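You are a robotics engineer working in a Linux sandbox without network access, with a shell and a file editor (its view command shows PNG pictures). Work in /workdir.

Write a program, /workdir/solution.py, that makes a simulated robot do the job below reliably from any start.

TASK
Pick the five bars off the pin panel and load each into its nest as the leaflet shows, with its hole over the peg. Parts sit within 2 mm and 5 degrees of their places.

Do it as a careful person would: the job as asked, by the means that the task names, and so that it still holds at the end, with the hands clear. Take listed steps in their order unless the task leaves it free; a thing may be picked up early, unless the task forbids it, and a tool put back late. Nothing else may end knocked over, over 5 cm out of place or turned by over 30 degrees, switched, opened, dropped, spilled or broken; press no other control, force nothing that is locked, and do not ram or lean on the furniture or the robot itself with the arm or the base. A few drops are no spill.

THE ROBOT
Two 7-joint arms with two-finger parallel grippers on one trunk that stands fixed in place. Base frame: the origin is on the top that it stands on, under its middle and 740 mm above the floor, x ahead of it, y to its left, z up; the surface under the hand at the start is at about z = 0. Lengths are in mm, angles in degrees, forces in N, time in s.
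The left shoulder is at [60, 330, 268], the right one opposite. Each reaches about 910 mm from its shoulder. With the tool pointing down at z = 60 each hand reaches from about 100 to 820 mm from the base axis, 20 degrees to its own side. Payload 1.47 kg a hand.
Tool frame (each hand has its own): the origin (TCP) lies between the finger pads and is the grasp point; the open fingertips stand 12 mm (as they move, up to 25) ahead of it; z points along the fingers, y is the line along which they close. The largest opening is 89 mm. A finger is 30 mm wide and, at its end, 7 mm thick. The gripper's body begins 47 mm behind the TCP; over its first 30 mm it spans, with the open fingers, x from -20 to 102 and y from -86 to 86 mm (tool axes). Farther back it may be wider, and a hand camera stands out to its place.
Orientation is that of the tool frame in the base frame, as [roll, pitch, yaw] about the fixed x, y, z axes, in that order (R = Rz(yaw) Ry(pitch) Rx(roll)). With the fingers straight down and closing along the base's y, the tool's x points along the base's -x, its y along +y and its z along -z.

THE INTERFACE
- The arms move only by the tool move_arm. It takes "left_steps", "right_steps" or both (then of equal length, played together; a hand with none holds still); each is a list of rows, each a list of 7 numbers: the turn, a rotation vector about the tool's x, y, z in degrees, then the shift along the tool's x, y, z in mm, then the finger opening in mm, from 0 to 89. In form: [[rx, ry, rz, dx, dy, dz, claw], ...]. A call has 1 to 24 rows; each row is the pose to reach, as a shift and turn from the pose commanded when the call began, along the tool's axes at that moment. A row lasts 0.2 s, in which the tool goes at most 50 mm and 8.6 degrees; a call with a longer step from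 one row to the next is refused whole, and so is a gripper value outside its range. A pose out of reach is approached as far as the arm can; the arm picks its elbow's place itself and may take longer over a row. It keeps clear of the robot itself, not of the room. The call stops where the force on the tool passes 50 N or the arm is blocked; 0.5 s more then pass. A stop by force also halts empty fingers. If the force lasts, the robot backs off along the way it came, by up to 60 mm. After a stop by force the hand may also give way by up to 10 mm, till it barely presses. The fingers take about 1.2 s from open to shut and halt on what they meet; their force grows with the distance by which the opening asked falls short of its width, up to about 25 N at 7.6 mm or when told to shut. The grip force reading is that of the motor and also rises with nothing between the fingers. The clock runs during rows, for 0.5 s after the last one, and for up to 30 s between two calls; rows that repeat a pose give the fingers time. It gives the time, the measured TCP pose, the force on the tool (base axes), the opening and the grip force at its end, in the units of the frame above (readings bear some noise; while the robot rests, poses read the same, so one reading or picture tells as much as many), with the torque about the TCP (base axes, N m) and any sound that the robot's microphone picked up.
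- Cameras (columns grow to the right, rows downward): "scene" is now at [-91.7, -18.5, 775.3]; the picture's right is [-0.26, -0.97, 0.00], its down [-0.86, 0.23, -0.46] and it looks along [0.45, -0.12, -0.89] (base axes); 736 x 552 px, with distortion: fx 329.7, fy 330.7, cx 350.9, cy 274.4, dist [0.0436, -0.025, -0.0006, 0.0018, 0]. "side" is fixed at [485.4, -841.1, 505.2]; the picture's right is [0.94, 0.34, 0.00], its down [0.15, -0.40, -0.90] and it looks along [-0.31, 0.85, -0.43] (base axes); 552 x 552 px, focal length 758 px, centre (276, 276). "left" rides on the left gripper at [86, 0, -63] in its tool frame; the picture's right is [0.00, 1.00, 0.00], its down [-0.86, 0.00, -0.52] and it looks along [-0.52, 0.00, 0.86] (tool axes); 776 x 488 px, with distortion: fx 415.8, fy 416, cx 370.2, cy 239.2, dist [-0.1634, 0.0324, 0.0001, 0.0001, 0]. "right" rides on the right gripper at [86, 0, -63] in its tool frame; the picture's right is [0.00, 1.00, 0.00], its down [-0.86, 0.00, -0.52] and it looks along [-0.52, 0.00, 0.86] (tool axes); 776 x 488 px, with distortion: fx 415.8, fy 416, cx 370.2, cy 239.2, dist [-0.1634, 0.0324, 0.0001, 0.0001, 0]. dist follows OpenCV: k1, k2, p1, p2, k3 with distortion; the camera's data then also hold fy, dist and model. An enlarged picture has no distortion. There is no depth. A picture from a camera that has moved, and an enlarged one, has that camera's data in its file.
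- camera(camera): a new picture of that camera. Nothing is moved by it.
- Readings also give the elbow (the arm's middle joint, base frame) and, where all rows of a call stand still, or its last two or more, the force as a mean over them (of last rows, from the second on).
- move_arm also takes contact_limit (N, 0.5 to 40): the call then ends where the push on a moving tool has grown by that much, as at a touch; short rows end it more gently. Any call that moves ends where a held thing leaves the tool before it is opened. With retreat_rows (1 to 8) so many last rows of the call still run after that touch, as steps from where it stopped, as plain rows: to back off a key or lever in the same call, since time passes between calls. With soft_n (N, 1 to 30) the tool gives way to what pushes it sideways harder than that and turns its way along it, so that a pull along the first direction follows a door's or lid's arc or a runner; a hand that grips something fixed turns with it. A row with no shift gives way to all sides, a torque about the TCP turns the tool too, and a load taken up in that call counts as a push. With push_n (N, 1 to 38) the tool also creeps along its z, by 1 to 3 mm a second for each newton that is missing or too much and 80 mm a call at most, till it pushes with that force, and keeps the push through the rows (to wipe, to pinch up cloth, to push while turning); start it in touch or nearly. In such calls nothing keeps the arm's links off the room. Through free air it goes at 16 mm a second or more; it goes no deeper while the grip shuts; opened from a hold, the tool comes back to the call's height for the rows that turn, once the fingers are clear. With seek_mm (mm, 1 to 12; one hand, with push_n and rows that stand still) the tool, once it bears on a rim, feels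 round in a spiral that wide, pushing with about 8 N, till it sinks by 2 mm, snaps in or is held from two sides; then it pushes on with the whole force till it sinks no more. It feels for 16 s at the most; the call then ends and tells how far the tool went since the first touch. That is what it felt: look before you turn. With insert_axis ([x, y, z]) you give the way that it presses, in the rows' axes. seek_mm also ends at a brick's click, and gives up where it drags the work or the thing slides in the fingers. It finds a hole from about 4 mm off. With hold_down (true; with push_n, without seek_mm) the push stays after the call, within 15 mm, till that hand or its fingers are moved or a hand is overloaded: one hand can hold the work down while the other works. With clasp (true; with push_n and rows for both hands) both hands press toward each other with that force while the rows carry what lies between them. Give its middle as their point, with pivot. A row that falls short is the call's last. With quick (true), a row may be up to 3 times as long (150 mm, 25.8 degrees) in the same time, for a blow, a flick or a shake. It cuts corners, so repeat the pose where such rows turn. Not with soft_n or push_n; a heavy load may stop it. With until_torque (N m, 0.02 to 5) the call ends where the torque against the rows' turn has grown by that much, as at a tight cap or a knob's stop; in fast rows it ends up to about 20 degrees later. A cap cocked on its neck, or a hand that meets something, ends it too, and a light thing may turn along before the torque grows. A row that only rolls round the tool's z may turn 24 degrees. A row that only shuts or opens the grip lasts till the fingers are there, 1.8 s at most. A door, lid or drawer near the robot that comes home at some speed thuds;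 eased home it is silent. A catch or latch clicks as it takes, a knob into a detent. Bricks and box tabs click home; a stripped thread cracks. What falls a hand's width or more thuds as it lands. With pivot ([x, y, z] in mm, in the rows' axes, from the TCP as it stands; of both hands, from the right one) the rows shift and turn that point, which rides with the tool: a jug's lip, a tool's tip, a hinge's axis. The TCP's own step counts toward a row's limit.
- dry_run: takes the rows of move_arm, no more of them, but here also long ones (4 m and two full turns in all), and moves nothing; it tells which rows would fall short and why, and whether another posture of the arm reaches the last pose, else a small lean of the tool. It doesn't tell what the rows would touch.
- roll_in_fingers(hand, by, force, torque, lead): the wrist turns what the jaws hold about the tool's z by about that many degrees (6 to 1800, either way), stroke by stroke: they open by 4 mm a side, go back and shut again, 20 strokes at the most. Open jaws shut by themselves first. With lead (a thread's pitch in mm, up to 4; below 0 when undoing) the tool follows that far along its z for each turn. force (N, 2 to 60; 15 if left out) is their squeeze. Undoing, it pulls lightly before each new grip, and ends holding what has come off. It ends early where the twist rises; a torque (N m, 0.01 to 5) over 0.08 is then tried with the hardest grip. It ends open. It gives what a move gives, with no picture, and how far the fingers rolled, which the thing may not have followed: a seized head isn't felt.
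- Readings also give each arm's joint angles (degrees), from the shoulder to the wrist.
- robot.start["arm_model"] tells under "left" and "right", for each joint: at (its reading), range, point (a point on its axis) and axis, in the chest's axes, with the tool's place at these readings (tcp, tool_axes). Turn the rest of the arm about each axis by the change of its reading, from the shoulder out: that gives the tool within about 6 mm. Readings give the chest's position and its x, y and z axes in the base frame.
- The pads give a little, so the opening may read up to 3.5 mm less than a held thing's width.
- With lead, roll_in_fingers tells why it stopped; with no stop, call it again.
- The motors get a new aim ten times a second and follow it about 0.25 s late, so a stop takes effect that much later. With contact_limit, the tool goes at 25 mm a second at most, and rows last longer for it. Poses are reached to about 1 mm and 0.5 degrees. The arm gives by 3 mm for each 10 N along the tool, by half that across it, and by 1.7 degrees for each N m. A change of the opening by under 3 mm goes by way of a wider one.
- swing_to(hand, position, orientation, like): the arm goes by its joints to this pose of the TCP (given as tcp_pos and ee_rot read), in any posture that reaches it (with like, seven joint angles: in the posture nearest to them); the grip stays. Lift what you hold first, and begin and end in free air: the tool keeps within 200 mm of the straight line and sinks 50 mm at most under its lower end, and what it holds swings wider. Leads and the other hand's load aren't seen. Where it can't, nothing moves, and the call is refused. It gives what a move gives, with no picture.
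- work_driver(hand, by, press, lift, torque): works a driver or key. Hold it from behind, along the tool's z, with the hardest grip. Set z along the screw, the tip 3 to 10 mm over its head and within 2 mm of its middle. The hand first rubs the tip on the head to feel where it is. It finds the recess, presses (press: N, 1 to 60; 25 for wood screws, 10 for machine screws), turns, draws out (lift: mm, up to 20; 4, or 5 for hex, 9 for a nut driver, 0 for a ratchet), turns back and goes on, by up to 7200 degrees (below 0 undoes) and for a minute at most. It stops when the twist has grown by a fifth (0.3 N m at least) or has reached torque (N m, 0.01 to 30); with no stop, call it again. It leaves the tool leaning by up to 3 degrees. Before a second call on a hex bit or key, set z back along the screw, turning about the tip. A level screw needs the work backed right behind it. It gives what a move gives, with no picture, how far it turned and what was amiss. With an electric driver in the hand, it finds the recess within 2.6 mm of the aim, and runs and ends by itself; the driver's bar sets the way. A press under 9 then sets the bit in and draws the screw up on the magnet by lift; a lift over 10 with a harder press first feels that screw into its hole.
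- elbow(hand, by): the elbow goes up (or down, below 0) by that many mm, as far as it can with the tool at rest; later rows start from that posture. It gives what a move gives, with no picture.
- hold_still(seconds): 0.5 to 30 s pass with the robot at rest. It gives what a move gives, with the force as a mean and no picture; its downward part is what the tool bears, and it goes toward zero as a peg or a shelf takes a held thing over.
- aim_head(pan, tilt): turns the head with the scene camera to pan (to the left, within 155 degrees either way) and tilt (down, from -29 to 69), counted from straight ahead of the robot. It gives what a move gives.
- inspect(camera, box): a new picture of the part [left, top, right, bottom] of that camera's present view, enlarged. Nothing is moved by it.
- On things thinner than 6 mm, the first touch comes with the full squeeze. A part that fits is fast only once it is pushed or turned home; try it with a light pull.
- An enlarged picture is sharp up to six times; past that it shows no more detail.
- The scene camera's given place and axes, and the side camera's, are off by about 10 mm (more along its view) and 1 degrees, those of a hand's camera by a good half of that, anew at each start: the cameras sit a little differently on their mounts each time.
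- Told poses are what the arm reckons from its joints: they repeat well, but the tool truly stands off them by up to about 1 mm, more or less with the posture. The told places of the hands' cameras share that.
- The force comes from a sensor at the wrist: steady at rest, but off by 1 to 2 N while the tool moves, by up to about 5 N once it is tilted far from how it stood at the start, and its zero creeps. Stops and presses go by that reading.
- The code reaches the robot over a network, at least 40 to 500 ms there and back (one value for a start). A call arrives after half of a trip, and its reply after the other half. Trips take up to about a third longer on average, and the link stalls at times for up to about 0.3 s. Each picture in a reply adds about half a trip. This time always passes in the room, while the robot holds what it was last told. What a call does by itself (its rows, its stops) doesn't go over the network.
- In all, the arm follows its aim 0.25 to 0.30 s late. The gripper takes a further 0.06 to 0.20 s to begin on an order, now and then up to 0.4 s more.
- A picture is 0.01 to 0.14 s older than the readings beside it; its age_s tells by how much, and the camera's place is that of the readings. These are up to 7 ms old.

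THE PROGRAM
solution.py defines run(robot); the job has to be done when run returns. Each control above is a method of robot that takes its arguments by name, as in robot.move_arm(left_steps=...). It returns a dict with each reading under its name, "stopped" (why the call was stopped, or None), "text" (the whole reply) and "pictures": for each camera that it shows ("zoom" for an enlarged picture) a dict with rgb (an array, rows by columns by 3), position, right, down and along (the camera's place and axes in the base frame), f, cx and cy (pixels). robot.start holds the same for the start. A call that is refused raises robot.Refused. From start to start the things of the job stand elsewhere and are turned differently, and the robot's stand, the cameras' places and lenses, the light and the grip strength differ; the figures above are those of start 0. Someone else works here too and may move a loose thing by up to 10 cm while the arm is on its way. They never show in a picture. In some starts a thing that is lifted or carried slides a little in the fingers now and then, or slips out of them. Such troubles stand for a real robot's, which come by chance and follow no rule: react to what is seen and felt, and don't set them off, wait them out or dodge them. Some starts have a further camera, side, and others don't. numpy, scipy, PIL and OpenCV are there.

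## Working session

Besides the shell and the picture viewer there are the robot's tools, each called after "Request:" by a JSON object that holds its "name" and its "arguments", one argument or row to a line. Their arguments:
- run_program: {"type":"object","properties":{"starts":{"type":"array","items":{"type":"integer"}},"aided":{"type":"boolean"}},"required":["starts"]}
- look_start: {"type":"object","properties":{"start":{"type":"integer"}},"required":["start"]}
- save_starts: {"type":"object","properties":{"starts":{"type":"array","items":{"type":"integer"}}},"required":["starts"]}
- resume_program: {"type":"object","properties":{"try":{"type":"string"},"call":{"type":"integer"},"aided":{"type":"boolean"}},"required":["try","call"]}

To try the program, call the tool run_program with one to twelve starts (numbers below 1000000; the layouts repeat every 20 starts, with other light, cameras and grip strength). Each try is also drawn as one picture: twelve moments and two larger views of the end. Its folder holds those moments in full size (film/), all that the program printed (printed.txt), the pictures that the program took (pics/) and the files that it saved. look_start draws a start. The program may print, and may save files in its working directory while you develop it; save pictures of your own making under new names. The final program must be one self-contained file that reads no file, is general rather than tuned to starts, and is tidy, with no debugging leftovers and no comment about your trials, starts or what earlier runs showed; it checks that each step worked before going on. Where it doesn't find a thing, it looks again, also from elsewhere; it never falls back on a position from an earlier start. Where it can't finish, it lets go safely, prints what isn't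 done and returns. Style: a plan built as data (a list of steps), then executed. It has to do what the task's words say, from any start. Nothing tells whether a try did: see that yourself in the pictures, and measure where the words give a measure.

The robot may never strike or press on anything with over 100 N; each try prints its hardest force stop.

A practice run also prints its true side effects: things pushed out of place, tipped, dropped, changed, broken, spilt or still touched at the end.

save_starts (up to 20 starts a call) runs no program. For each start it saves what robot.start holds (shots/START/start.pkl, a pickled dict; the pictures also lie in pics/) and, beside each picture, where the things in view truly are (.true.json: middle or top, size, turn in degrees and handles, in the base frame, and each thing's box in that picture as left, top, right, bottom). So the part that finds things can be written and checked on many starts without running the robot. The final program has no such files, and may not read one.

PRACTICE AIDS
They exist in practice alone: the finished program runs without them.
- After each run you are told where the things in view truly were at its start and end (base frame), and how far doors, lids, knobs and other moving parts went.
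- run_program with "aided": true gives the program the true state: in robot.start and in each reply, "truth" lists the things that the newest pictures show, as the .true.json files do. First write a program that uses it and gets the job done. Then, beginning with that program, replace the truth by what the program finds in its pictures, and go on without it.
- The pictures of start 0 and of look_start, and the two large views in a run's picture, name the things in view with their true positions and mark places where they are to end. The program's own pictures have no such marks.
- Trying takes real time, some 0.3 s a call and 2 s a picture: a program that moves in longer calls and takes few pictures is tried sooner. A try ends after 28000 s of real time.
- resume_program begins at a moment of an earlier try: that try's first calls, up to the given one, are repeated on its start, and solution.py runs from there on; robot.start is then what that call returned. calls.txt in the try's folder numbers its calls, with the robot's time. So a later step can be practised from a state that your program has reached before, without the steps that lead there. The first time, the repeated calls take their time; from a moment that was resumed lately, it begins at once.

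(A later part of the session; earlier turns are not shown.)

View /workdir/runs/020_start100/film.png

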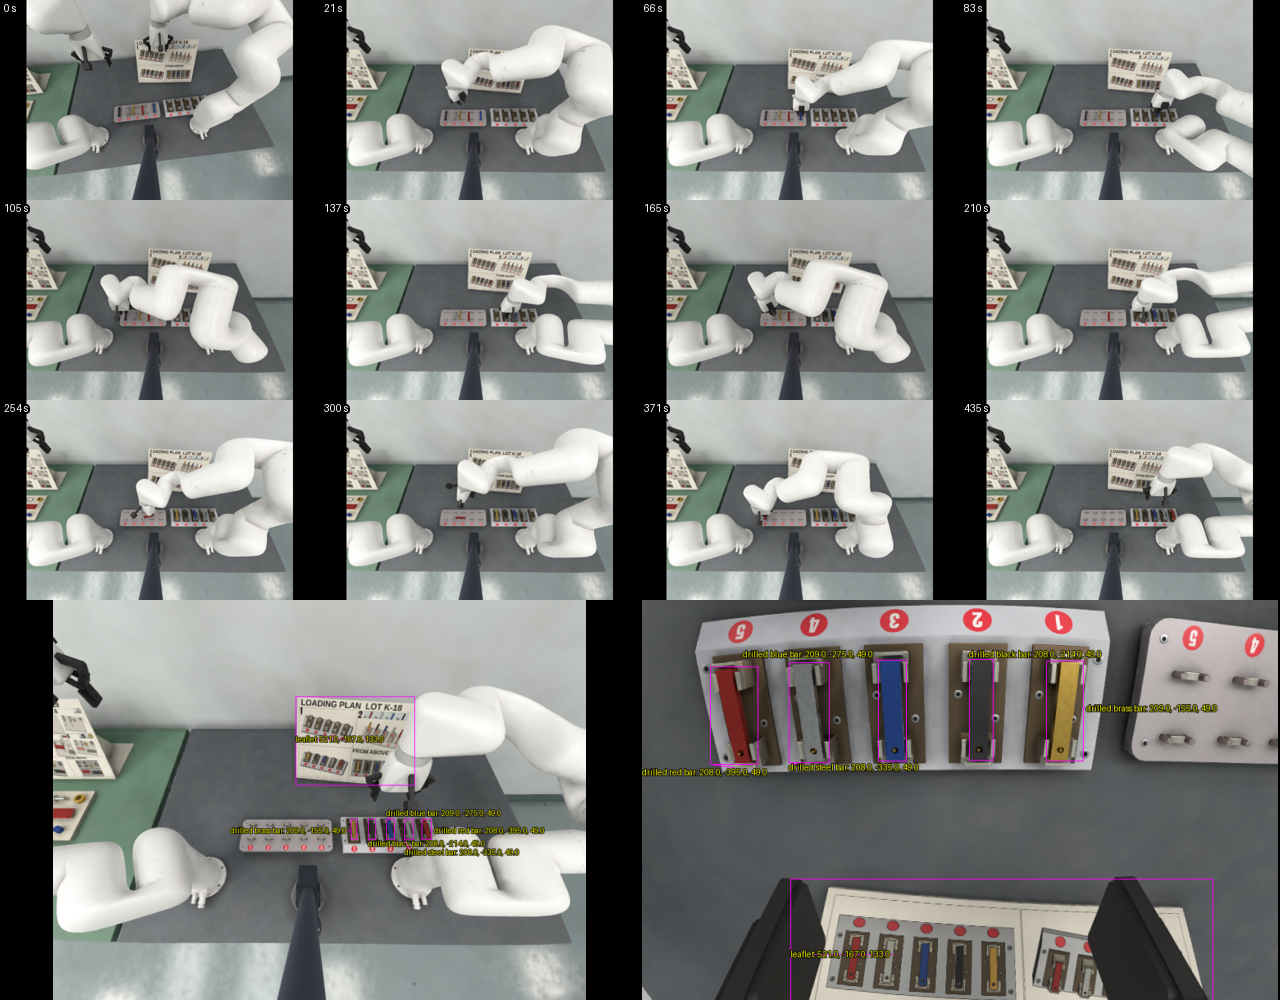

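Request:
{"name": "run_program", "arguments": {
  "starts": [105,106,114,115,116,117,118,119]
}}

```text
start 105: the program ran to its end; ended at 928 s after 570 calls; force stops 0; side effects: none; picture: runs/021_start105/film.png
truly, at the start (base frame, mm): drilled brass bar middle [139.0, -145.0, 27.0], turned 130.0 degrees; drilled black bar middle [78.0, -71.0, 34.0], turned -45.0 degrees; drilled blue bar middle [235.0, -214.0, 27.0], turned -39.0 degrees; drilled steel bar middle [100.0, -96.0, 27.0], turned 131.0 degrees; drilled red bar middle [207.0, -196.0, 34.0], turned 133.0 degrees; leaflet middle [407.0, -123.0, 133.0], turned -36.0 degrees
truly, at the end (base frame, mm): drilled brass bar middle [328.0, -316.0, 49.0], turned -45.0 degrees; drilled black bar middle [370.0, -359.0, 49.0], turned -45.0 degrees; drilled blue bar middle [412.0, -401.0, 49.0], turned -45.0 degrees; drilled steel bar middle [455.0, -444.0, 49.0], turned -45.0 degrees; drilled red bar middle [498.0, -486.0, 49.0], turned -45.0 degrees; leaflet middle [407.0, -123.0, 133.0], turned -36.0 degrees
49 -0.04 -0.02 -0.02] 12.9
the brass bar has left the fingers; trying again
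   found brass [ 131.17 -131.03   34.33] [  35.45   -6.54 -176.32]
  pick brass z 34.3 tip [ 4.5  0.  -0.5] lean -6 18.0 to [ 163.23 -155.76   34.03]
the brass bar is out of reach this way; trying again
  pick brass z 34.3 tip [ 6.   0.  -1.2] lean -9 18.0 to [ 74.93 -74.34  34.03]
   refit brass [ 0.1   0.09 -1.17  1.12 -2.48  0.22] 1.0 1.0 0.25
the brass bar does not lie as it seemed; trying again
  pick brass z 33.5 tip [-1.5  -0.75 -2.07] lean -6 22.5 to None
   refit brass [-0.62  0.44  2.32 -0.9   2.72 -0.39] 1.0 1.0 0.0
   refit brass [-0.1  -0.01  0.03  0.5   0.06  0.01] 1.0 1.0 0.25
   grip [ 0.17 -0.09 -0.88  0.12  0.05 -0.14] 14.1
   aside [135.13  -0.17   6.67] [-0.23 -0.21 -0.95]
   found brass [136.84  -1.95   3.02] [ -0.05  -0.12 -44.72]
  pick brass z 3.0 tip [ 0.  0. -2.] lean 0 22.0 to [ 327.71 -316.45   48.99]
   refit brass [-0.21 -0.05  0.04  0.   -0.15 -0.01] 1.0 1.0 0.0
   refit brass [-0.13  0.14  0.01  0.02 -0.12  0.  ] 1.0 1.0 0.25
   grip [ 0.48  0.45 -0.83 -0.22 -0.39 -0.16] 12.9
   [stop 494] stopped in row 19 (right hand): the held thing left the tool; the commanded pose is now the measured one
the brass bar has left the fingers; trying again
   found brass [ 153.51 -152.13   27.03] [ -0.04   0.   163.44]
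  pick brass z 27.0 tip [-9.  0. -2.] lean 0 18.0 to [ 159.69 -159.29   34.03]
   refit brass [-0.    0.27 -0.01 -0.01 -0.07 -0.21] 1.0 1.0 0.25
   refit brass [ 0.05  0.04 -0.04 -0.02 -0.08  0.08] 1.0 1.0 0.25
   grip [ 0.17  0.21 -0.62 -0.1  -0.16 -0.09] 12.9
   hand brass [-0.04  0.24 -1.44  0.05  3.04 -0.03] 0.98 8
   hand brass [-0.05  0.22 -1.41 -0.08  3.01 -0.03] 1.0 3
   down -0.3 [ 1.68  0.15 11.1  -0.01  0.01  0.15]
   refit brass [-0.26 -0.09  0.   -0.   -0.04 -0.18] 1.0 1.0 0.25
  pick brass z 34.0 tip [ 0.  0. -7.] lean 6 22.0 to [ 327.71 -316.45   48.99]
   refit brass [ 0.06 -0.06  0.   -0.   -0.01  0.07] 1.0 1.0 0.25
   refit brass [-0.07  0.02 -0.05 -0.    0.07 -0.06] 1.0 0.99 0.25
   grip [-0.17  0.35 -0.46 -0.2  -0.05 -0.  ] 12.9
   hand brass [ 0.06  0.21  0.11  0.03 -0.21  0.03] 1.0 11
   hand brass [-0.01  0.22  0.14  0.26 -0.14  0.09] 0.99 7
   down 0.2 [ 0.72 -0.4  11.64  0.07 -0.04 -0.29]
   refit brass [ 0.28 -0.51  0.04  0.   -0.18  0.02] 1.0 1.0 0.0
   check red 0.79 1.0 1.0
   check brass 1.27 1.0 0.93
   check blue 0.25 0.98 0.97
   check black 1.25 0.87 0.57
   check steel 0.56 0.99 0.98
all five bars are in their nests

start 106: the program ran to its end; ended at 508 s after 289 calls; force stops 0; side effects: none; picture: runs/021_start106/film.png
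truly, at the start (base frame, mm): drilled brass bar middle [193.0, -4.0, 27.0], turned 77.0 degrees; drilled black bar middle [190.0, 97.0, 33.0], turned -85.0 degrees; drilled blue bar middle [205.0, -145.0, 34.0], turned -90.0 degrees; drilled steel bar middle [205.0, 35.0, 34.0], turned 90.0 degrees; drilled red bar middle [213.0, -53.0, 27.0], turned 92.0 degrees; leaflet middle [500.0, -296.0, 133.0], turned -75.0 degrees
truly, at the end (base frame, mm): drilled brass bar middle [207.0, -255.0, 49.0], turned -90.0 degrees; drilled black bar middle [208.0, -315.0, 49.0], turned -90.0 degrees; drilled blue bar middle [207.0, -375.0, 49.0], turned -90.0 degrees; drilled steel bar middle [208.0, -435.0, 49.0], turned -90.0 degrees; drilled red bar middle [209.0, -495.0, 49.0], turned -90.0 degrees; leaflet middle [500.0, -296.0, 133.0], turned -75.0 degrees
 11.56 -0.7  -0.05  0.01]
   refit black [ 0.76  0.77  0.   -0.   -0.04  0.13] 1.0 1.0 0.0
  pick black z 34.1 tip [ 0.   0.  -4.5] lean -15 22.0 to [ 207.49 -314.83   48.95]
   refit black [ 0.47 -0.02  0.02 -0.01  0.1  -0.19] 0.92 1.0 0.25
   refit black [ 0.03  0.01 -0.06 -0.01  0.01  0.  ] 0.97 1.0 0.25
   grip [-0.08 -0.07 -0.34  0.05 -0.    0.11] 12.9
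   hand black [ 0.05  0.05 -0.08 -0.11 -0.06 -0.03] 1.0 7
   hand black [ 0.01  0.08 -0.09 -0.31 -0.04 -0.02] 1.0 5
   down 0.1 [ 3.38 -0.33 11.12 -0.48 -0.1   0.  ]
   refit black [ 0.48 -0.08  0.03 -0.    0.11  0.33] 0.78 0.81 0.35
  pick red z 27.0 tip [ 3.  0. -2.] lean 0 22.0 to [ 207.22 -494.83   48.95]
   refit red [-0.22  0.27  0.01 -0.   -0.01 -0.08] 1.0 1.0 0.0
   refit red [-0.06  0.06 -0.03  0.   -0.07  0.02] 1.0 1.0 0.25
   grip [ 0.17  0.09 -0.31 -0.01  0.02 -0.21] 12.9
   [dry 207] (row 5: the arm would meet the robot's body; short by 0.0 mm and 9.0 degrees; another posture of the arm reach
   [dry 208] (row 12: the arm would meet the robot's body; short by 14.0 mm and 2.0 degrees; another posture of the arm rea
   hand red [ 0.12 -0.02 -1.64  0.23 -0.99  0.  ] 1.0 10
   hand red [ 0.04  0.01 -1.58 -0.09 -1.03 -0.05] 1.0 7
   down -0.2 [-0.61  0.22 11.28  0.15  0.28  0.33]
   refit red [ 0.25 -0.21  0.03  0.   -0.13 -0.28] 1.0 1.0 0.25
  pick brass z 26.9 tip [-10.5   0.   -2. ] lean 0 22.0 to [199.91  35.15  34.06]
   refit brass [-0.09 -0.04 -0.    0.   -0.06 -0.06] 1.0 1.0 0.25
   refit brass [-0.05  0.12 -0.02  0.01 -0.06 -0.01] 1.0 1.0 0.25
   grip [ 0.16  0.34  0.04 -0.11 -0.28 -0.13] 12.9
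   hand brass [-0.   -0.12 -0.25 -0.18 -0.35 -0.12] 1.0 7
   hand brass [ 0.02 -0.12 -0.26 -0.12 -0.35 -0.1 ] 1.0 4
   down 0.6 [ 0.57 -0.16 12.12  0.27 -0.17  0.04]
   refit brass [-0.79 -0.44  0.01 -0.   -0.08 -0.07] 1.0 1.0 0.25
  pick brass z 34.1 tip [-1.5  0.  -4.5] lean -12 22.0 to [ 207.59 -254.83   48.95]
   refit brass [ 0.64 -0.04  0.01 -0.    0.01  0.21] 1.0 0.88 0.0
   refit brass [ 0.04 -0.03  0.    0.    0.1  -0.03] 1.0 0.94 0.25
   grip [-0.31 -0.03  0.26  0.01  0.11  0.26] 12.9
   hand brass [ 0.01  0.   -0.22  0.36  0.03  0.12] 0.99 10
   hand brass [ 0.06  0.02 -0.22 -0.04  0.02 -0.07] 0.98 7
   down -0.0 [ 2.24 -0.13 11.27  0.06 -0.06 -0.27]
   refit brass [-0.37  0.37 -0.01 -0.   -0.05  0.14] 1.0 0.88 0.0
   check red 0.56 1.0 1.0
   check brass 1.03 0.98 0.99
   check blue 0.79 1.0 1.0
   check black 0.35 0.85 0.92
   check steel 0.79 1.0 1.0
all five bars are in their nests

start 114: the program ran to its end; ended at 852 s after 656 calls; force stops 0; side effects: none; picture: runs/021_start114/film.png
truly, at the start (base frame, mm): drilled brass bar middle [218.0, -4.0, 27.0], turned 87.0 degrees; drilled black bar middle [205.0, 95.0, 34.0], turned -90.0 degrees; drilled blue bar middle [215.0, -120.0, 27.0], turned -98.0 degrees; drilled steel bar middle [205.0, 35.0, 34.0], turned 90.0 degrees; drilled red bar middle [217.0, -63.0, 27.0], turned 86.0 degrees; leaflet middle [519.0, -314.0, 133.0], turned -74.0 degrees
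truly, at the end (base frame, mm): drilled brass bar middle [208.0, -255.0, 49.0], turned -90.0 degrees; drilled black bar middle [208.0, -315.0, 49.0], turned -90.0 degrees; drilled blue bar middle [208.0, -375.0, 49.0], turned -90.0 degrees; drilled steel bar middle [209.0, -435.0, 49.0], turned -90.0 degrees; drilled red bar middle [209.0, -495.0, 49.0], turned -90.0 degrees; leaflet middle [519.0, -314.0, 133.0], turned -74.0 degrees
13.3
   aside [294.79 -75.1    5.35] [-0.   -0.17 -0.99]
   found red [294.85 -74.52   3.02] [ 0.04  0.03 89.93]
  pick red z 3.0 tip [ 0.  0. -2.] lean 0 22.0 to [ 207.56 -494.95   48.96]
   refit red [-0.42  0.03 -0.    0.    0.02 -0.  ] 1.0 1.0 0.25
   refit red [-0.03 -0.03 -0.02  0.    0.   -0.01] 1.0 1.0 0.25
   grip [-0.04 -0.42 -0.31 -0.02 -0.26 -0.2 ] 13.3
   [dry 521] (row 14: the arm would meet the robot's body; short by 0.0 mm and 3.0 degrees; another posture of the arm reac
   hand red [ 0.15 -0.02 -0.33 -0.2   0.03 -0.14] 1.0 9
   hand red [-0.01 -0.04 -0.27  0.15 -0.07 -0.09] 1.0 7
   down -0.1 [-0.42 -0.02 11.37  0.17  0.08  0.31]
   refit red [ 0.1  -0.15  0.03 -0.   -0.14 -0.37] 0.97 0.93 0.25
  pick brass z 26.8 tip [ 9.  0. -2.] lean 0 22.0 to [199.87  34.96  33.95]
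   refit brass [-0.1  -0.02 -0.01  0.01 -0.03  0.01] 1.0 1.0 0.0
   refit brass [-0.01  0.12 -0.02  0.   -0.02 -0.03] 1.0 1.0 0.25
   grip [ 0.14 -0.53 -0.3  -0.1  -0.08  0.09] 13.0
   hand brass [ 0.16  0.04  0.12 -0.28 -0.22 -0.1 ] 1.0 6
   hand brass [ 0.08  0.05  0.19 -0.2  -0.17 -0.01] 1.0 5
   down 0.3 [-0.67 -0.03 11.77 -0.   -0.29  0.14]
   refit brass [ 0.21  0.31  0.02  0.   -0.12 -0.14] 1.0 1.0 0.0
  pick brass z 34.0 tip [ 0.   0.  -4.5] lean -12 22.0 to [ 207.69 -254.95   48.96]
   refit brass [ 0.58  0.06 -0.01  0.    0.02 -0.05] 1.0 0.94 0.0
   refit brass [ 0.17 -0.03 -0.08  0.   -0.01  0.05] 0.99 0.9 0.25
   grip [ 0.32  0.24  0.08  0.   -0.17  0.05] 13.0
   hand brass [-0.02  0.1   0.04  0.36  0.15 -0.11] 0.92 7
   hand brass [-0.02  0.03  0.02  0.45  0.17 -0.09] 0.92 7
   down 0.1 [ 2.87 -0.46 11.2  -0.17 -0.1  -0.07]
   refit brass [ 0.42  0.43 -0.    0.   -0.01  0.05] 1.0 0.68 0.75
   check red 0.56 1.0 1.0
   check brass 0.56 0.96 0.97
   check black 0.56 0.78 0.7
   check steel 0.71 0.99 1.0
  pick blue z 34.0 tip [ 0.   0.  -4.5] lean -12 22.0 to [ 207.63 -374.95   48.96]
   refit blue [ 0.62  0.06 -0.01  0.   -0.04 -0.02] 1.0 1.0 0.35
   refit blue [ 0.   -0.04 -0.02 -0.01  0.07  0.01] 0.99 0.96 0.25
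   grip [ 0.05  0.16 -0.12  0.    0.1  -0.07] 13.0
   hand blue [-0.05  0.01  0.29  0.02 -0.11 -0.1 ] 0.93 3
   hand blue [-0.03  0.04  0.26  0.03 -0.1  -0.11] 0.96 0
   down -0.3 [ 2.67  0.32 10.85  0.21  0.   -0.13]
   refit blue [-0.26 -0.08  0.02 -0.    0.24  0.13] 1.0 0.98 0.0
   check red 0.56 1.0 1.0
   check brass 0.56 0.96 0.98
   check blue 0.79 1.0 1.0
   check black 0.56 0.76 0.72
   check steel 0.5 0.96 0.98
all five bars are in their nests

start 115: the program ran to its end; ended at 486 s after 333 calls; force stops 0; side effects: none; picture: runs/021_start115/film.png
truly, at the start (base frame, mm): drilled brass bar middle [205.0, 75.0, 34.0], turned 90.0 degrees; drilled black bar middle [205.0, 195.0, 34.0], turned -90.0 degrees; drilled blue bar middle [205.0, -45.0, 34.0], turned -90.0 degrees; drilled steel bar middle [205.0, 135.0, 34.0], turned 90.0 degrees; drilled red bar middle [192.0, 14.0, 32.0], turned 84.0 degrees; leaflet middle [459.0, -221.0, 133.0], turned -99.0 degrees
truly, at the end (base frame, mm): drilled brass bar middle [208.0, -156.0, 49.0], turned -90.0 degrees; drilled black bar middle [209.0, -215.0, 49.0], turned -90.0 degrees; drilled blue bar middle [208.0, -275.0, 49.0], turned -90.0 degrees; drilled steel bar middle [208.0, -335.0, 49.0], turned -90.0 degrees; drilled red bar middle [209.0, -395.0, 49.0], turned -90.0 degrees; leaflet middle [459.0, -221.0, 133.0], turned -99.0 degrees
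it steel [ 0.61  0.29 -0.08  0.01  0.45 -0.21] 1.0 0.88 0.79
   grip [ 0.38  0.16 -0.4   0.2  -0.12  0.09] 13.3
   hand steel [-0.17 -0.16 -1.12  0.12 -1.98 -0.14] 1.0 6
   hand steel [ 0.01 -0.18 -1.18  0.05 -1.84 -0.08] 1.0 5
   down 1.1 [-0.02  0.08 12.63  0.14 -0.02 -0.06]
   refit steel [-0.68 -0.02 -0.03  0.    0.17 -0.1 ] 1.0 0.91 0.5
  pick steel z 34.0 tip [ 0.   0.  -4.5] lean -15 22.0 to [ 207.89 -334.61   48.9 ]
   refit steel [-0.28  0.01  0.01 -0.    0.01 -0.06] 0.92 0.92 0.25
   refit steel [ 0.08 -0.03 -0.04  0.   -0.03  0.09] 0.93 0.84 0.25
   grip [-0.27 -0.13  0.55  0.05 -0.06 -0.25] 12.9
   hand steel [ 0.02  0.18 -1.75 -0.1  -0.22 -0.28] 0.96 3
   hand steel [ 0.04  0.08 -1.73 -0.15 -0.25  0.04] 0.98 2
   down 0.3 [ 3.31  0.49 11.27 -0.01  0.08  0.25]
   refit steel [ 0.36 -0.1  -0.01  0.   -0.12 -0.55] 1.0 0.88 0.0
  pick black z 34.0 tip [ 0.  0. -7.] lean -6 22.0 to [ 208.12 -214.61   48.9 ]
   refit black [-0.06  0.14  0.    0.   -0.02 -0.1 ] 0.91 1.0 0.25
   refit black [-0.01 -0.04 -0.    0.01 -0.04 -0.07] 0.9 1.0 0.25
   grip [ 0.31 -0.36  0.29 -0.17  0.28  0.16] 12.9
   hand black [ 0.03 -0.18 -0.21 -0.74 -0.28 -0.13] 0.92 14
   hand black [-0.02 -0.12 -0.13  0.15 -0.3  -0.08] 1.0 10
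   down 0.2 [-1.68  0.05 11.6  -0.08  0.2  -0.05]
   refit black [ 0.33  0.1   0.01 -0.01 -0.03 -0.16] 0.81 0.91 0.35
  pick red z 32.3 tip [-9.  0. -2.] lean 3 22.0 to [200.55  15.3   34.01]
   refit red [ 0.64  0.1  -0.01 -0.    0.03 -0.08] 0.96 0.86 0.5
   refit red [-0.22  0.08  0.    0.01 -0.07 -0.01] 0.95 0.96 0.25
   grip [ 0.05  0.34 -0.38 -0.01 -0.06 -0.07] 13.3
   hand red [-0.   -0.21 -0.19 -2.21 -0.8  -0.17] 1.0 8
   hand red [ 0.01 -0.18 -0.28 -1.81 -0.76 -0.15] 1.0 4
   down 0.7 [ 1.11 -0.39 12.11 -0.16 -0.05  0.13]
   refit red [-1.16  0.07 -0.01 -0.01  0.05 -0.31] 1.0 1.0 0.25
  pick red z 34.0 tip [-1.5  0.  -4.5] lean -12 22.0 to [ 207.78 -394.61   48.9 ]
   refit red [ 0.28  0.18 -0.01  0.    0.03 -0.15] 0.98 1.0 0.0
   refit red [ 0.03 -0.   -0.01 -0.    0.1   0.02] 0.99 0.99 0.25
   grip [-0.24  0.03 -0.64  0.02 -0.11 -0.02] 12.9
   hand red [ 0.01  0.12 -0.48 -0.07  0.08 -0.05] 1.0 2
   hand red [-0.02  0.11 -0.51 -0.5   0.1  -0.05] 0.99 1
   down 0.3 [ 2.96 -0.1  11.45 -0.28  0.01  0.16]
   refit red [ 0.64  0.33 -0.    0.01  0.02 -0.38] 0.95 0.66 0.5
   check red 1.03 1.0 0.96
   check brass 1.6 1.0 0.81
   check blue 0.56 0.98 0.98
   check black 0.56 0.68 0.68
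   check steel 0.25 0.99 0.96
all five bars are in their nests

start 116: the program ran to its end; ended at 367 s after 246 calls; force stops 0; side effects: none; picture: runs/021_start116/film.png
truly, at the start (base frame, mm): drilled brass bar middle [163.0, -156.0, 34.0], turned 135.0 degrees; drilled black bar middle [78.0, -71.0, 34.0], turned -45.0 degrees; drilled blue bar middle [247.0, -240.0, 34.0], turned -45.0 degrees; drilled steel bar middle [120.0, -113.0, 34.0], turned 135.0 degrees; drilled red bar middle [200.0, -173.0, 27.0], turned 139.0 degrees; leaflet middle [502.0, -209.0, 133.0], turned -55.0 degrees
truly, at the end (base frame, mm): drilled brass bar middle [328.0, -316.0, 49.0], turned -45.0 degrees; drilled black bar middle [371.0, -359.0, 49.0], turned -45.0 degrees; drilled blue bar middle [413.0, -401.0, 49.0], turned -45.0 degrees; drilled steel bar middle [455.0, -443.0, 49.0], turned -45.0 degrees; drilled red bar middle [497.0, -486.0, 49.0], turned -45.0 degrees; leaflet middle [502.0, -209.0, 133.0], turned -55.0 degrees
.07] 1.0 0.92 0.0
   refit brass [-0.07  0.09 -0.   -0.   -0.1  -0.  ] 1.0 0.96 0.35
   grip [ 0.52  0.07 -0.52  0.12 -0.34  0.07] 12.7
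   hand brass [ 0.02  0.29 -0.    0.33 -0.03  0.11] 0.92 12
   hand brass [-0.02  0.22 -0.02 -0.2  -0.07  0.09] 1.0 7
   down 0.2 [ 0.77 -0.4  11.64  0.61 -0.19  0.2 ]
   refit brass [ 0.08 -0.35  0.02 -0.   -0.04 -0.34] 1.0 1.0 0.56
  pick black z 34.0 tip [ 0.  0. -7.] lean 0 22.0 to [ 369.75 -358.84   48.99]
   refit black [-0.4   0.11 -0.01 -0.   -0.    0.01] 0.92 1.0 0.0
   refit black [-0.02 -0.   -0.03  0.   -0.06 -0.  ] 0.91 1.0 0.0
   grip [ 0.15 -0.65 -0.19 -0.12 -0.01 -0.17] 12.7
   hand black [ 0.07  0.28 -0.09 -0.24 -0.12  0.03] 1.0 13
   hand black [-0.02  0.27 -0.09 -0.15 -0.21  0.01] 0.99 9
   down 0.2 [-0.22 -0.59 11.72 -0.08 -0.1   0.02]
   refit black [ 0.29 -0.62  0.01 -0.   -0.07  0.05] 0.89 1.0 0.0
  pick steel z 33.9 tip [ 0.  0. -7.] lean 0 22.0 to [ 454.52 -443.78   48.99]
   refit steel [ 0.15  0.07  0.01  0.   -0.07  0.08] 1.0 1.0 0.25
   refit steel [-0.21  0.08 -0.    0.01 -0.14  0.06] 0.92 1.0 0.25
   grip [ 0.32 -0.14 -0.22 -0.02 -0.07 -0.29] 12.7
   hand steel [-0.04  0.23  0.17  0.07 -0.12  0.1 ] 1.0 13
   hand steel [ 0.    0.22  0.06  0.34 -0.11  0.11] 0.75 9
   down 0.6 [-0.16 -0.58 12.08 -0.36 -0.14  0.14]
   refit steel [-0.31  0.21  0.06  0.   -0.19 -0.29] 1.0 1.0 0.25
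  pick red z 27.0 tip [10.5  0.  -0.5] lean 6 22.0 to [ 166.34 -152.2    34.03]
   refit red [-0.    0.15 -0.02  0.    0.08 -0.02] 1.0 1.0 0.0
   refit red [ 0.03  0.2  -0.01  0.01  0.12  0.05] 1.0 1.0 0.35
   grip [0.09 0.54 0.12 0.14 0.02 0.26] 13.3
   hand red [-0.02  0.28 -0.38 -0.15 -0.36  0.  ] 0.99 7
   hand red [ 0.01  0.3  -0.42  0.34 -0.34  0.04] 1.0 6
   down 0.6 [ 1.55  0.04 11.96 -0.57 -0.1   0.13]
   refit red [-0.33  0.26  0.   -0.    0.01 -0.18] 1.0 1.0 0.0
  pick red z 34.0 tip [ 1.5  0.  -7. ] lean 3 22.0 to [ 496.9  -486.25   48.99]
   refit red [-0.1   0.01  0.   -0.01 -0.02  0.04] 1.0 1.0 0.0
   refit red [-0.03  0.13 -0.01  0.01 -0.05 -0.07] 1.0 1.0 0.25
   grip [-0.29 -0.01 -0.78  0.12  0.03 -0.1 ] 12.7
   hand red [ 0.17  0.27  0.22  0.06 -0.02  0.03] 1.0 8
   hand red [ 0.07  0.27  0.23 -0.19 -0.08 -0.03] 1.0 5
   down -0.1 [ 0.76 -0.62 11.31  0.17 -0.03  0.09]
   refit red [-0.12 -0.52  0.04  0.   -0.14 -0.07] 0.96 0.91 0.25
   check red 0.5 1.0 1.0
   check brass 1.0 1.0 0.93
   check blue 0.0 0.99 0.99
   check black 1.52 0.84 0.55
   check steel 0.35 1.0 1.0
all five bars are in their nests

start 117: the program ran to its end; ended at 3107 s after 1200 calls; force stops 0; side effects: none; picture: runs/021_start117/film.png
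truly, at the start (base frame, mm): drilled brass bar middle [207.0, -25.0, 34.0], turned 90.0 degrees; drilled black bar middle [205.0, 95.0, 34.0], turned -90.0 degrees; drilled blue bar middle [205.0, -145.0, 34.0], turned -90.0 degrees; drilled steel bar middle [207.0, 62.0, 27.0], turned 87.0 degrees; drilled red bar middle [205.0, -85.0, 34.0], turned 90.0 degrees; leaflet middle [435.0, -251.0, 133.0], turned -85.0 degrees
truly, at the end (base frame, mm): drilled brass bar middle [207.0, -25.0, 34.0], turned 90.0 degrees; drilled black bar middle [205.0, 95.0, 34.0], turned -90.0 degrees; drilled blue bar middle [206.0, -146.0, 34.0], turned -90.0 degrees; drilled steel bar middle [207.0, 62.0, 27.0], turned 87.0 degrees; drilled red bar middle [205.0, -85.0, 34.0], turned 90.0 degrees; leaflet middle [435.0, -251.0, 133.0], turned -85.0 degrees
rm would meet the other arm; short by 14.0 mm and 0.0 degrees; no clear posture reaches the last 
   [dry 979] (row 7: the arm would meet the other arm; short by 14.0 mm and 0.0 degrees; no clear posture reaches the last 
could not load the steel bar into nest 4: the steel bar is not to be seen
   [dry 1087] (row 9: the arm would meet the other arm; short by 21.0 mm and 3.0 degrees; no clear posture reaches the last 
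   [dry 1088] (row 9: the arm would meet the other arm; short by 21.0 mm and 3.0 degrees; no clear posture reaches the last 
   [dry 1092] (row 5: the arm would meet the other arm; short by 30.0 mm and 0.0 degrees; no clear posture reaches the last 
   [dry 1093] (row 5: the arm would meet the other arm; short by 30.0 mm and 0.0 degrees; no clear posture reaches the last 
   [dry 1152] (row 17: the arm would meet the other arm; short by 25.0 mm and 5.0 degrees; no clear posture reaches the last
   [dry 1155] (row 11: the arm would meet the other arm; short by 12.0 mm and 0.0 degrees; no clear posture reaches the last
   [dry 1156] (row 22: the arm would meet the other arm; short by 14.0 mm and 0.0 degrees; no clear posture reaches the last
   [dry 1159] (row 2: the arm would meet the other arm; short by 23.0 mm and 0.0 degrees; no clear posture reaches the last 
   [dry 1160] (row 2: the arm would meet the other arm; short by 23.0 mm and 0.0 degrees; no clear posture reaches the last 
   [dry 1167] (row 1: the arm would meet the other arm; short by 22.0 mm and 0.0 degrees; no clear posture reaches the last 
   [dry 1168] (row 1: the arm would meet the other arm; short by 22.0 mm and 0.0 degrees; no clear posture reaches the last 
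   [refused] swing_to it found no way there; nothing moved
   [dry 1175] (row 1: the arm would meet the other arm; short by 14.0 mm and 2.0 degrees; no clear posture reaches the last 
   [dry 1176] (row 1: the arm would meet the other arm; short by 14.0 mm and 2.0 degrees; no clear posture reaches the last 
   [dry 1180] (row 2: the arm would meet the other arm; short by 5.0 mm and 0.0 degrees; no clear posture reaches the last p
   [dry 1181] (row 2: the arm would meet the other arm; short by 5.0 mm and 0.0 degrees; no clear posture reaches the last p
   [dry 1188] (row 7: the arm would meet the other arm; short by 16.0 mm and 0.0 degrees; no clear posture reaches the last 
   [dry 1189] (row 7: the arm would meet the other arm; short by 16.0 mm and 0.0 degrees; no clear posture reaches the last 
dev: too many calls

start 118: the program ran to its end; ended at 413 s after 288 calls; force stops 0; side effects: none; picture: runs/021_start118/film.png
truly, at the start (base frame, mm): drilled brass bar middle [189.0, -167.0, 27.0], turned 129.0 degrees; drilled black bar middle [95.0, -97.0, 27.0], turned -58.0 degrees; drilled blue bar middle [216.0, -229.0, 27.0], turned -46.0 degrees; drilled steel bar middle [138.0, -126.0, 27.0], turned 138.0 degrees; drilled red bar middle [205.0, -198.0, 34.0], turned 135.0 degrees; leaflet middle [462.0, -107.0, 133.0], turned -40.0 degrees
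truly, at the end (base frame, mm): drilled brass bar middle [328.0, -316.0, 49.0], turned -45.0 degrees; drilled black bar middle [371.0, -359.0, 49.0], turned -45.0 degrees; drilled blue bar middle [412.0, -400.0, 49.0], turned -45.0 degrees; drilled steel bar middle [455.0, -444.0, 49.0], turned -45.0 degrees; drilled red bar middle [497.0, -486.0, 49.0], turned -45.0 degrees; leaflet middle [462.0, -107.0, 133.0], turned -40.0 degrees
 -0.07] 0.86 6
   down -0.1 [ 2.07 -0.11 11.18 -0.14 -0.07 -0.22]
   refit blue [-0.04 -0.14 -0.01  0.01 -0.04  0.42] 1.0 1.0 0.25
  pick blue z 34.0 tip [ 0.  0. -7.] lean -9 22.0 to [ 412.37 -401.03   49.05]
   refit blue [ 0.01  0.08 -0.01  0.   -0.03 -0.03] 1.0 1.0 0.25
   refit blue [ 0.02 -0.03 -0.05  0.01  0.03  0.02] 1.0 1.0 0.25
   grip [-0.06 -0.04 -0.08 -0.12  0.05  0.13] 12.9
   hand blue [ 0.04 -0.16 -0.12 -0.02 -0.02  0.05] 0.96 6
   hand blue [ 0.05 -0.16 -0.14 -0.    0.01  0.05] 0.96 3
   down 0.2 [ 2.19  0.09 11.44 -0.1   0.14 -0.01]
   refit blue [ 0.68  0.4  -0.02  0.   -0.05  0.01] 0.99 0.73 0.0
  pick brass z 26.9 tip [ 9.   0.  -0.5] lean 6 22.0 to [ 166.28 -152.21   34.01]
   refit brass [-0.15  0.06  0.   -0.   -0.11  0.05] 1.0 1.0 0.25
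   refit brass [-0.05  0.01 -0.03 -0.01 -0.01  0.02] 1.0 1.0 0.25
   grip [ 0.11 -0.04 -0.41  0.17 -0.08  0.04] 12.9
   hand brass [-0.05  0.13  0.28  0.1   0.    0.06] 0.97 7
   hand brass [-0.    0.15  0.25  0.16 -0.05 -0.04] 0.99 6
   down 0.3 [ 1.3  -0.09 11.73 -0.24  0.06 -0.08]
   refit brass [-0.05  0.03  0.   -0.    0.03  0.21] 1.0 1.0 0.25
  pick brass z 34.0 tip [ 1.5  0.  -7. ] lean 3 22.0 to [ 327.5  -316.19   49.05]
   refit brass [ 0.    0.07  0.   -0.    0.01 -0.03] 1.0 1.0 0.25
   refit brass [-0.01  0.01  0.02  0.   -0.07  0.03] 1.0 1.0 0.25
   grip [ 0.18 -0.21 -0.28  0.04  0.08 -0.18] 12.9
   [dry 221] (row 4: joint 3, 7 at its end ; short by 2.0 mm and 7.0 degrees; another posture of the 
   hand brass [-0.01  0.06 -1.53 -0.14 -1.23  0.12] 1.0 11
   hand brass [ 0.02  0.1  -1.53 -0.02 -1.36  0.1 ] 1.0 7
   down 0.5 [-0.3   0.01 11.98 -0.11 -0.05  0.18]
   refit brass [ 0.2  -0.22  0.04  0.   -0.17 -0.18] 1.0 1.0 0.0
  pick steel z 26.9 tip [ 0.  0. -2.] lean 0 22.0 to [ 454.8  -443.45   49.05]
   refit steel [ 0.15  0.14 -0.02 -0.    0.06  0.16] 0.92 0.88 0.25
   refit steel [-0.27 -0.06 -0.01 -0.01 -0.12 -0.06] 0.94 0.93 0.25
   grip [ 0.   -0.54 -0.34 -0.33 -0.02 -0.3 ] 12.9
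   [dry 257] (row 3: joint 3, 7 at its end ; short by 1.0 mm and 6.0 degrees; another posture of the 
   hand steel [ 0.02  0.07 -1.85  0.16 -0.75  0.17] 1.0 11
   hand steel [-0.1   0.08 -1.71 -0.11 -0.62  0.09] 1.0 9
   down -0.1 [ 0.11 -0.29 11.4  -0.18 -0.19  0.04]
   refit steel [-0.34 -0.24  0.05  0.01 -0.15 -0.08] 1.0 1.0 0.35
   check red 0.79 1.0 1.0
   check brass 1.27 0.97 0.94
   check blue 0.79 0.99 0.98
   check black 0.56 0.82 0.43
   check steel 0.5 0.96 0.97
all five bars are in their nests

start 119: the program ran to its end; ended at 393 s after 289 calls; force stops 0; side effects: none; picture: runs/021_start119/film.png
truly, at the start (base frame, mm): drilled brass bar middle [188.0, 53.0, 27.0], turned 87.0 degrees; drilled black bar middle [205.0, 195.0, 34.0], turned -90.0 degrees; drilled blue bar middle [210.0, -18.0, 27.0], turned -96.0 degrees; drilled steel bar middle [215.0, 107.0, 27.0], turned 86.0 degrees; drilled red bar middle [205.0, 15.0, 34.0], turned 90.0 degrees; leaflet middle [481.0, -74.0, 133.0], turned -103.0 degrees
truly, at the end (base frame, mm): drilled brass bar middle [209.0, -155.0, 49.0], turned -90.0 degrees; drilled black bar middle [208.0, -215.0, 49.0], turned -90.0 degrees; drilled blue bar middle [209.0, -275.0, 49.0], turned -90.0 degrees; drilled steel bar middle [208.0, -335.0, 49.0], turned -90.0 degrees; drilled red bar middle [208.0, -395.0, 49.0], turned -90.0 degrees; leaflet middle [481.0, -74.0, 133.0], turned -103.0 degrees
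it blue [ 0.04 -0.04 -0.03  0.   -0.01  0.01] 1.0 0.99 0.0
   grip [0.17 0.12 0.24 0.   0.15 0.24] 12.7
   hand blue [ 0.03  0.01 -0.1   0.02 -0.11 -0.09] 0.99 7
   hand blue [ 0.03  0.03 -0.13 -0.05 -0.05 -0.07] 0.98 2
   down 0.0 [ 3.19 -0.09 11.08 -0.08  0.11 -0.02]
   refit blue [ 0.73  0.24  0.    0.   -0.04  0.17] 1.0 0.67 0.35
  pick brass z 26.9 tip [-10.5   0.   -2. ] lean 0 22.0 to [200.61  75.13  33.98]
   refit brass [-0.12  0.05 -0.02 -0.01  0.03  0.09] 1.0 1.0 0.0
   refit brass [-0.02  0.   -0.02 -0.01 -0.02 -0.03] 1.0 1.0 0.25
   grip [ 0.03  0.41 -0.55  0.14  0.43  0.06] 13.2
   hand brass [ 0.08 -0.07  0.28  0.13  0.02 -0.04] 1.0 9
   hand brass [ 0.   -0.01  0.22 -0.12 -0.16  0.07] 1.0 4
   down 0.2 [ 0.22 -0.88 11.65 -0.09 -0.14 -0.18]
   refit brass [ 0.05 -0.98 -0.   -0.   -0.03  0.07] 1.0 1.0 0.25
  pick brass z 34.0 tip [-1.5  0.  -7. ] lean 0 22.0 to [ 208.57 -154.87   48.9 ]
   refit brass [-0.18  0.04 -0.01 -0.01 -0.04  0.06] 1.0 0.98 0.0
   refit brass [ 0.06 -0.08 -0.01  0.    0.02 -0.  ] 1.0 0.98 0.25
   grip [ 1.06  0.   -0.8   0.15 -0.14  0.01] 12.7
   hand brass [-0.02  0.02  0.01  0.44 -0.28  0.14] 1.0 11
   hand brass [-0.04 -0.02  0.06  0.32 -0.29  0.12] 1.0 9
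   down 0.2 [-0.37  0.23 11.69  0.03 -0.33 -0.06]
   refit brass [-0.03  0.37  0.06  0.   -0.22 -0.08] 1.0 1.0 0.25
  pick steel z 26.9 tip [ 6.   0.  -0.5] lean 6 18.0 to [205.61 135.13  33.98]
   refit steel [-0.21 -0.01 -0.02 -0.   -0.01  0.05] 1.0 1.0 0.0
   refit steel [-0.03  0.04 -0.02 -0.01 -0.15 -0.1 ] 1.0 1.0 0.25
   grip [ 0.3   0.66  0.09  0.06 -0.05 -0.09] 12.7
   hand steel [-0.02  0.06 -0.21  0.2  -0.23 -0.04] 1.0 6
   hand steel [-0.11  0.1  -0.59  0.57 -1.03 -0.01] 1.0 5
   down 0.1 [ 1.08  0.59 11.57  0.09 -0.3   0.14]
   refit steel [ 0.47  0.28 -0.    0.    0.02 -0.02] 1.0 1.0 0.75
  pick steel z 34.0 tip [ 0.   0.  -4.5] lean -15 22.0 to [ 208.5  -334.87   48.9 ]
   refit steel [-0.22  0.07  0.01 -0.    0.01 -0.22] 1.0 0.91 0.0
   refit steel [ 0.07 -0.02 -0.04 -0.    0.1   0.09] 0.97 0.93 0.25
   grip [ 0.06  0.01  0.17 -0.25 -0.16  0.08] 12.7
   hand steel [ 0.08 -0.08 -0.41 -0.46 -0.01  0.04] 0.97 4
   hand steel [ 0.03 -0.05 -0.44 -0.2  -0.03 -0.04] 0.97 3
   down 0.5 [ 2.89  0.01 11.61  0.34 -0.01  0.14]
   refit steel [ 0.07  0.15  0.   -0.01 -0.08 -0.02] 1.0 0.8 0.0
   check red 0.35 1.0 1.0
   check brass 0.35 1.0 1.0
   check blue 0.56 0.99 1.0
   check black 0.5 0.81 0.83
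   check steel 0.71 0.98 0.97
all five bars are in their nests
```

```bash
cd /workdir; grep -v '\[dry' runs/021_start117/printed.txt | head -80; head -30 runs/021_start117/printed.txt
```

```text
   found red [207.22 -96.67  39.83] [  0.06   0.04 179.84]
  pick red z 39.8 tip [ 0.  0. -7.] lean 0 22.0 to [ 219.57 -491.34   49.08]
   refit red [-2.89  5.36  0.01 -0.   -0.05  0.37] 0.43 0.31 3.75
the red bar is not where it was; trying again
   found red [203.05 -96.43  39.78] [ -0.03   0.09 179.76]
  pick red z 39.8 tip [ 0.  0. -7.] lean 0 22.0 to [ 219.57 -491.34   49.08]
   refit red [ 0.29  5.41 -0.   -0.01 -0.   -0.02] 0.52 0.29 4.7
the red bar is not where it was; trying again
   found red [206.96 -96.54  39.89] [  0.07  -0.12 179.7 ]
  pick red z 39.9 tip [ 0.  0. -7.] lean 0 22.0 to [ 219.57 -491.34   49.08]
   refit red [-6.31 -1.72 -0.   -0.   -0.07  0.24] 0.52 0.49 3.61
the red bar is not where it was; trying again
   [refused] swing_to it found no way there; nothing moved
could not load the red bar into nest 5: the red bar is not to be seen
  pick brass z 37.5 tip [ 0.   0.  -1.2] lean -9 22.0 to [ 220.33 -251.34   49.08]
   refit brass [-0.5  -4.03 -0.    0.   -0.02 -0.37] 0.59 0.22 4.26
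the brass bar is not where it was; trying again
   found brass [206.45 -36.53  39.78] [   0.02    0.06 -179.76]
  pick brass z 39.8 tip [ 0.   0.  -4.5] lean -9 22.0 to [ 220.33 -251.34   49.08]
   refit brass [-5.5  -1.66  0.02 -0.    0.08 -0.05] 0.59 0.59 4.26
   refit brass [-0.11 -0.58 -0.    0.   -0.05 -0.63] 0.55 0.37 3.82
the brass bar is not where it was; trying again
   found brass [206.36 -36.32  39.79] [   0.03    0.05 -179.76]
  pick brass z 39.8 tip [ 0.  0. -2.] lean -9 22.0 to [ 220.33 -251.34   49.08]
   refit brass [-5.52 -1.55  0.02 -0.01  0.1  -0.18] 0.5 0.32 4.3
the brass bar is not where it was; trying again
   found brass [206.48 -36.46  39.78] [   0.02    0.05 -179.83]
  pick brass z 39.8 tip [ 0.   0.  -4.5] lean -15 22.0 to [ 220.33 -251.34   49.08]
   refit brass [-3.76 -2.52  0.01 -0.    0.1  -0.07] 0.59 0.57 5.59
   refit brass [-0.01  0.17  0.   -0.01  0.05  0.03] 0.54 0.38 5.71
the brass bar is not where it was; trying again
   found brass [206.62 -36.2   39.76] [   0.02    0.06 -179.82]
  pick brass z 39.8 tip [-3.  0. -2.] lean -12 22.0 to [ 220.33 -251.34   49.08]
   refit brass [-5.43 -2.17  0.02 -0.01  0.15  0.13] 0.59 0.62 4.45
   refit brass [-0.59  0.11 -0.03 -0.01 -0.2  -0.04] 0.57 0.46 4.07
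the brass bar is not where it was; trying again
   found brass [206.57 -36.45  39.77] [   0.01    0.05 -179.78]
  pick brass z 39.8 tip [-3.   0.  -4.5] lean -9 22.0 to [ 220.33 -251.34   49.08]
   refit brass [-5.52 -3.02  0.    0.    0.01  0.03] 0.55 0.62 4.45
the brass bar is not where it was; trying again
   found brass [204.14 -37.01  34.47] [  -1.03   -0.16 -179.81]
  pick brass z 34.5 tip [ 1.5  0.  -2. ] lean -9 22.0 to [ 220.33 -251.34   49.08]
   refit brass [  -3.81   -4.     -0.01    0.15   -0.01 -179.91] 0.43 0.6 5.62
the brass bar is not where it was; trying again
   found brass [203.93 -37.09  34.92] [  -0.23    0.54 -179.92]
  pick brass z 34.9 tip [ 0.   0.  -4.5] lean 6 22.0 to [218.11 -21.39  33.91]
   refit brass [ 0.38  4.57  0.01 -0.   -0.03  0.41] 0.51 0.32 3.16
the brass bar is not where it was; trying again
   found brass [204.25 -37.12  35.62] [   0.07    0.33 -179.87]
  pick brass z 35.6 tip [ 0.   0.  -4.5] lean 3 22.0 to [218.11 -21.39  33.91]
   refit brass [  -0.22   -2.75   -0.      0.04   -0.01 -179.99] 0.48 0.29 5.3
the brass bar is not where it was; trying again
   found brass [204.24 -37.26  35.14] [  -1.13    0.1  -179.86]
  pick brass z 35.1 tip [ 1.5  0.  -4.5] lean 3 22.0 to [218.11 -21.39  33.91]
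   refit brass [-0.26  4.23  0.   -0.   -0.02  0.43] 0.53 0.43 3.25
the brass bar is not where it was; trying again
   found brass [204.32 -37.01  35.35] [  -0.47    0.27 -179.84]
  pick brass z 35.4 tip [ 0.   0.  -4.5] lean 9 22.0 to [218.11 -21.39  33.91]
   refit brass [  -0.64   -2.66    0.      0.      0.01 -179.88] 0.5 0.22 3.0
the brass bar is not where it was; trying again
   found brass [206.8  -36.74  39.79] [  -0.02    0.06 -179.69]
  pick brass z 39.8 tip [ 1.5  0.  -2. ] lean -12 22.0 to [ 220.33 -251.34   49.08]
   refit brass [-4.37 -2.9   0.02 -0.    0.16 -0.16] 0.52 0.51 5.06
the brass bar is not where it was; trying again
could not load the brass bar into nest 1: it failed too often
  pick blue z 39.8 tip [ 0.  0. -7.] lean -12 22.0 to [ 219.95 -371.34   49.08]
   refit blue [-0.71  1.32  0.01  0.    0.02  2.69] 0.41 0.55 3.25
the blue bar is not where it was; trying again
   found blue [ 201.62 -156.19   39.77] [ 0.02 -0.02 -0.04]
  pick blue z 39.8 tip [ 0.   0.  -4.5] lean -12 22.0 to [ 219.95 -371.34   49.08]
   refit blue [-6.76  7.02  0.01  0.   -0.03 -0.14] 1.0 1.0 0.25
the blue bar does not lie as it seemed; trying again
  pick blue z 39.8 tip [ 0.  0. -2.] lean -9 22.0 to [ 219.95 -371.34   49.08]
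   refit blue [-0.03  0.1  -0.01  0.   -0.05  0.05] 1.0 1.0 0.25
   refit blue [ 0.18 -0.08 -0.08  0.   -0.   -0.1 ] 1.0 1.0 0.35
the arm fell short; trying again
   [stop 565] stopped in row 3 (right hand): the held thing left the tool; the commanded pose is now the measured one
stopped in row 3 (right hand): the held thing left the tool; the commanded pose is now the measured one; trying again
  pick blue z 39.7 tip [ 0.  0. -2.] lean -9 22.0 to [ 219.95 -371.34   49.08]
   refit blue [-0.02 -1.24  0.    0.    0.03  0.09] 1.0 1.0 0.25
   [dry 70] (row 13: the arm would meet the other arm; short by 23.0 mm and 3.0 degrees; no clear posture reaches the last
   [dry 71] (row 13: the arm would meet the other arm; short by 23.0 mm and 3.0 degrees; no clear posture reaches the last
   [dry 75] (row 5: the arm would meet the other arm; short by 28.0 mm and 0.0 degrees; no clear posture reaches the last 
   [dry 76] (row 5: the arm would meet the other arm; short by 28.0 mm and 0.0 degrees; no clear posture reaches the last 
   found red [207.22 -96.67  39.83] [  0.06   0.04 179.84]
  pick red z 39.8 tip [ 0.  0. -7.] lean 0 22.0 to [ 219.57 -491.34   49.08]
   refit red [-2.89  5.36  0.01 -0.   -0.05  0.37] 0.43 0.31 3.75
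the red bar is not where it was; trying again
   found red [203.05 -96.43  39.78] [ -0.03   0.09 179.76]
  pick red z 39.8 tip [ 0.  0. -7.] lean 0 22.0 to [ 219.57 -491.34   49.08]
   refit red [ 0.29  5.41 -0.   -0.01 -0.   -0.02] 0.52 0.29 4.7
the red bar is not where it was; trying again
   found red [206.96 -96.54  39.89] [  0.07  -0.12 179.7 ]
  pick red z 39.9 tip [ 0.  0. -7.] lean 0 22.0 to [ 219.57 -491.34   49.08]
   refit red [-6.31 -1.72 -0.   -0.   -0.07  0.24] 0.52 0.49 3.61
the red bar is not where it was; trying again
   [dry 211] (row 11: the arm would meet the other arm; short by 25.0 mm and 0.0 degrees; no clear posture reaches the last
   [dry 212] (row 12: the arm would meet the other arm; short by 22.0 mm and 1.0 degrees; no clear posture reaches the last
   [dry 216] (row 5: the arm would meet the other arm; short by 30.0 mm and 0.0 degrees; no clear posture reaches the last 
   [dry 217] (row 5: the arm would meet the other arm; short by 30.0 mm and 0.0 degrees; no clear posture reaches the last 
   [dry 248] (row 5: the arm would meet the other arm; short by 22.0 mm and 2.0 degrees; no clear posture reaches the last 
   [dry 249] (row 5: the arm would meet the other arm; short by 22.0 mm and 2.0 degrees; no clear posture reaches the last 
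   [dry 253] (row 2: the arm would meet the other arm; short by 23.0 mm and 0.0 degrees; no clear posture reaches the last 
   [dry 254] (row 2: the arm would meet the other arm; short by 23.0 mm and 0.0 degrees; no clear posture reaches the last 
   [dry 261] (row 1: the arm would meet the other arm; short by 21.0 mm and 0.0 degrees; no clear posture reaches the last 
   [dry 262] (row 1: the arm would meet the other arm; short by 21.0 mm and 0.0 degrees; no clear posture reaches the last 
   [refused] swing_to it found no way there; nothing moved
   [dry 269] (row 1: the arm would meet the other arm; short by 12.0 mm and 2.0 degrees; no clear posture reaches the last 
   [dry 270] (row 1: the arm would meet the other arm; short by 12.0 mm and 2.0 degrees; no clear posture reaches the last 
   [dry 274] (row 2: the arm would meet the other arm; short by 5.0 mm and 0.0 degrees; no clear posture reaches the last p
```

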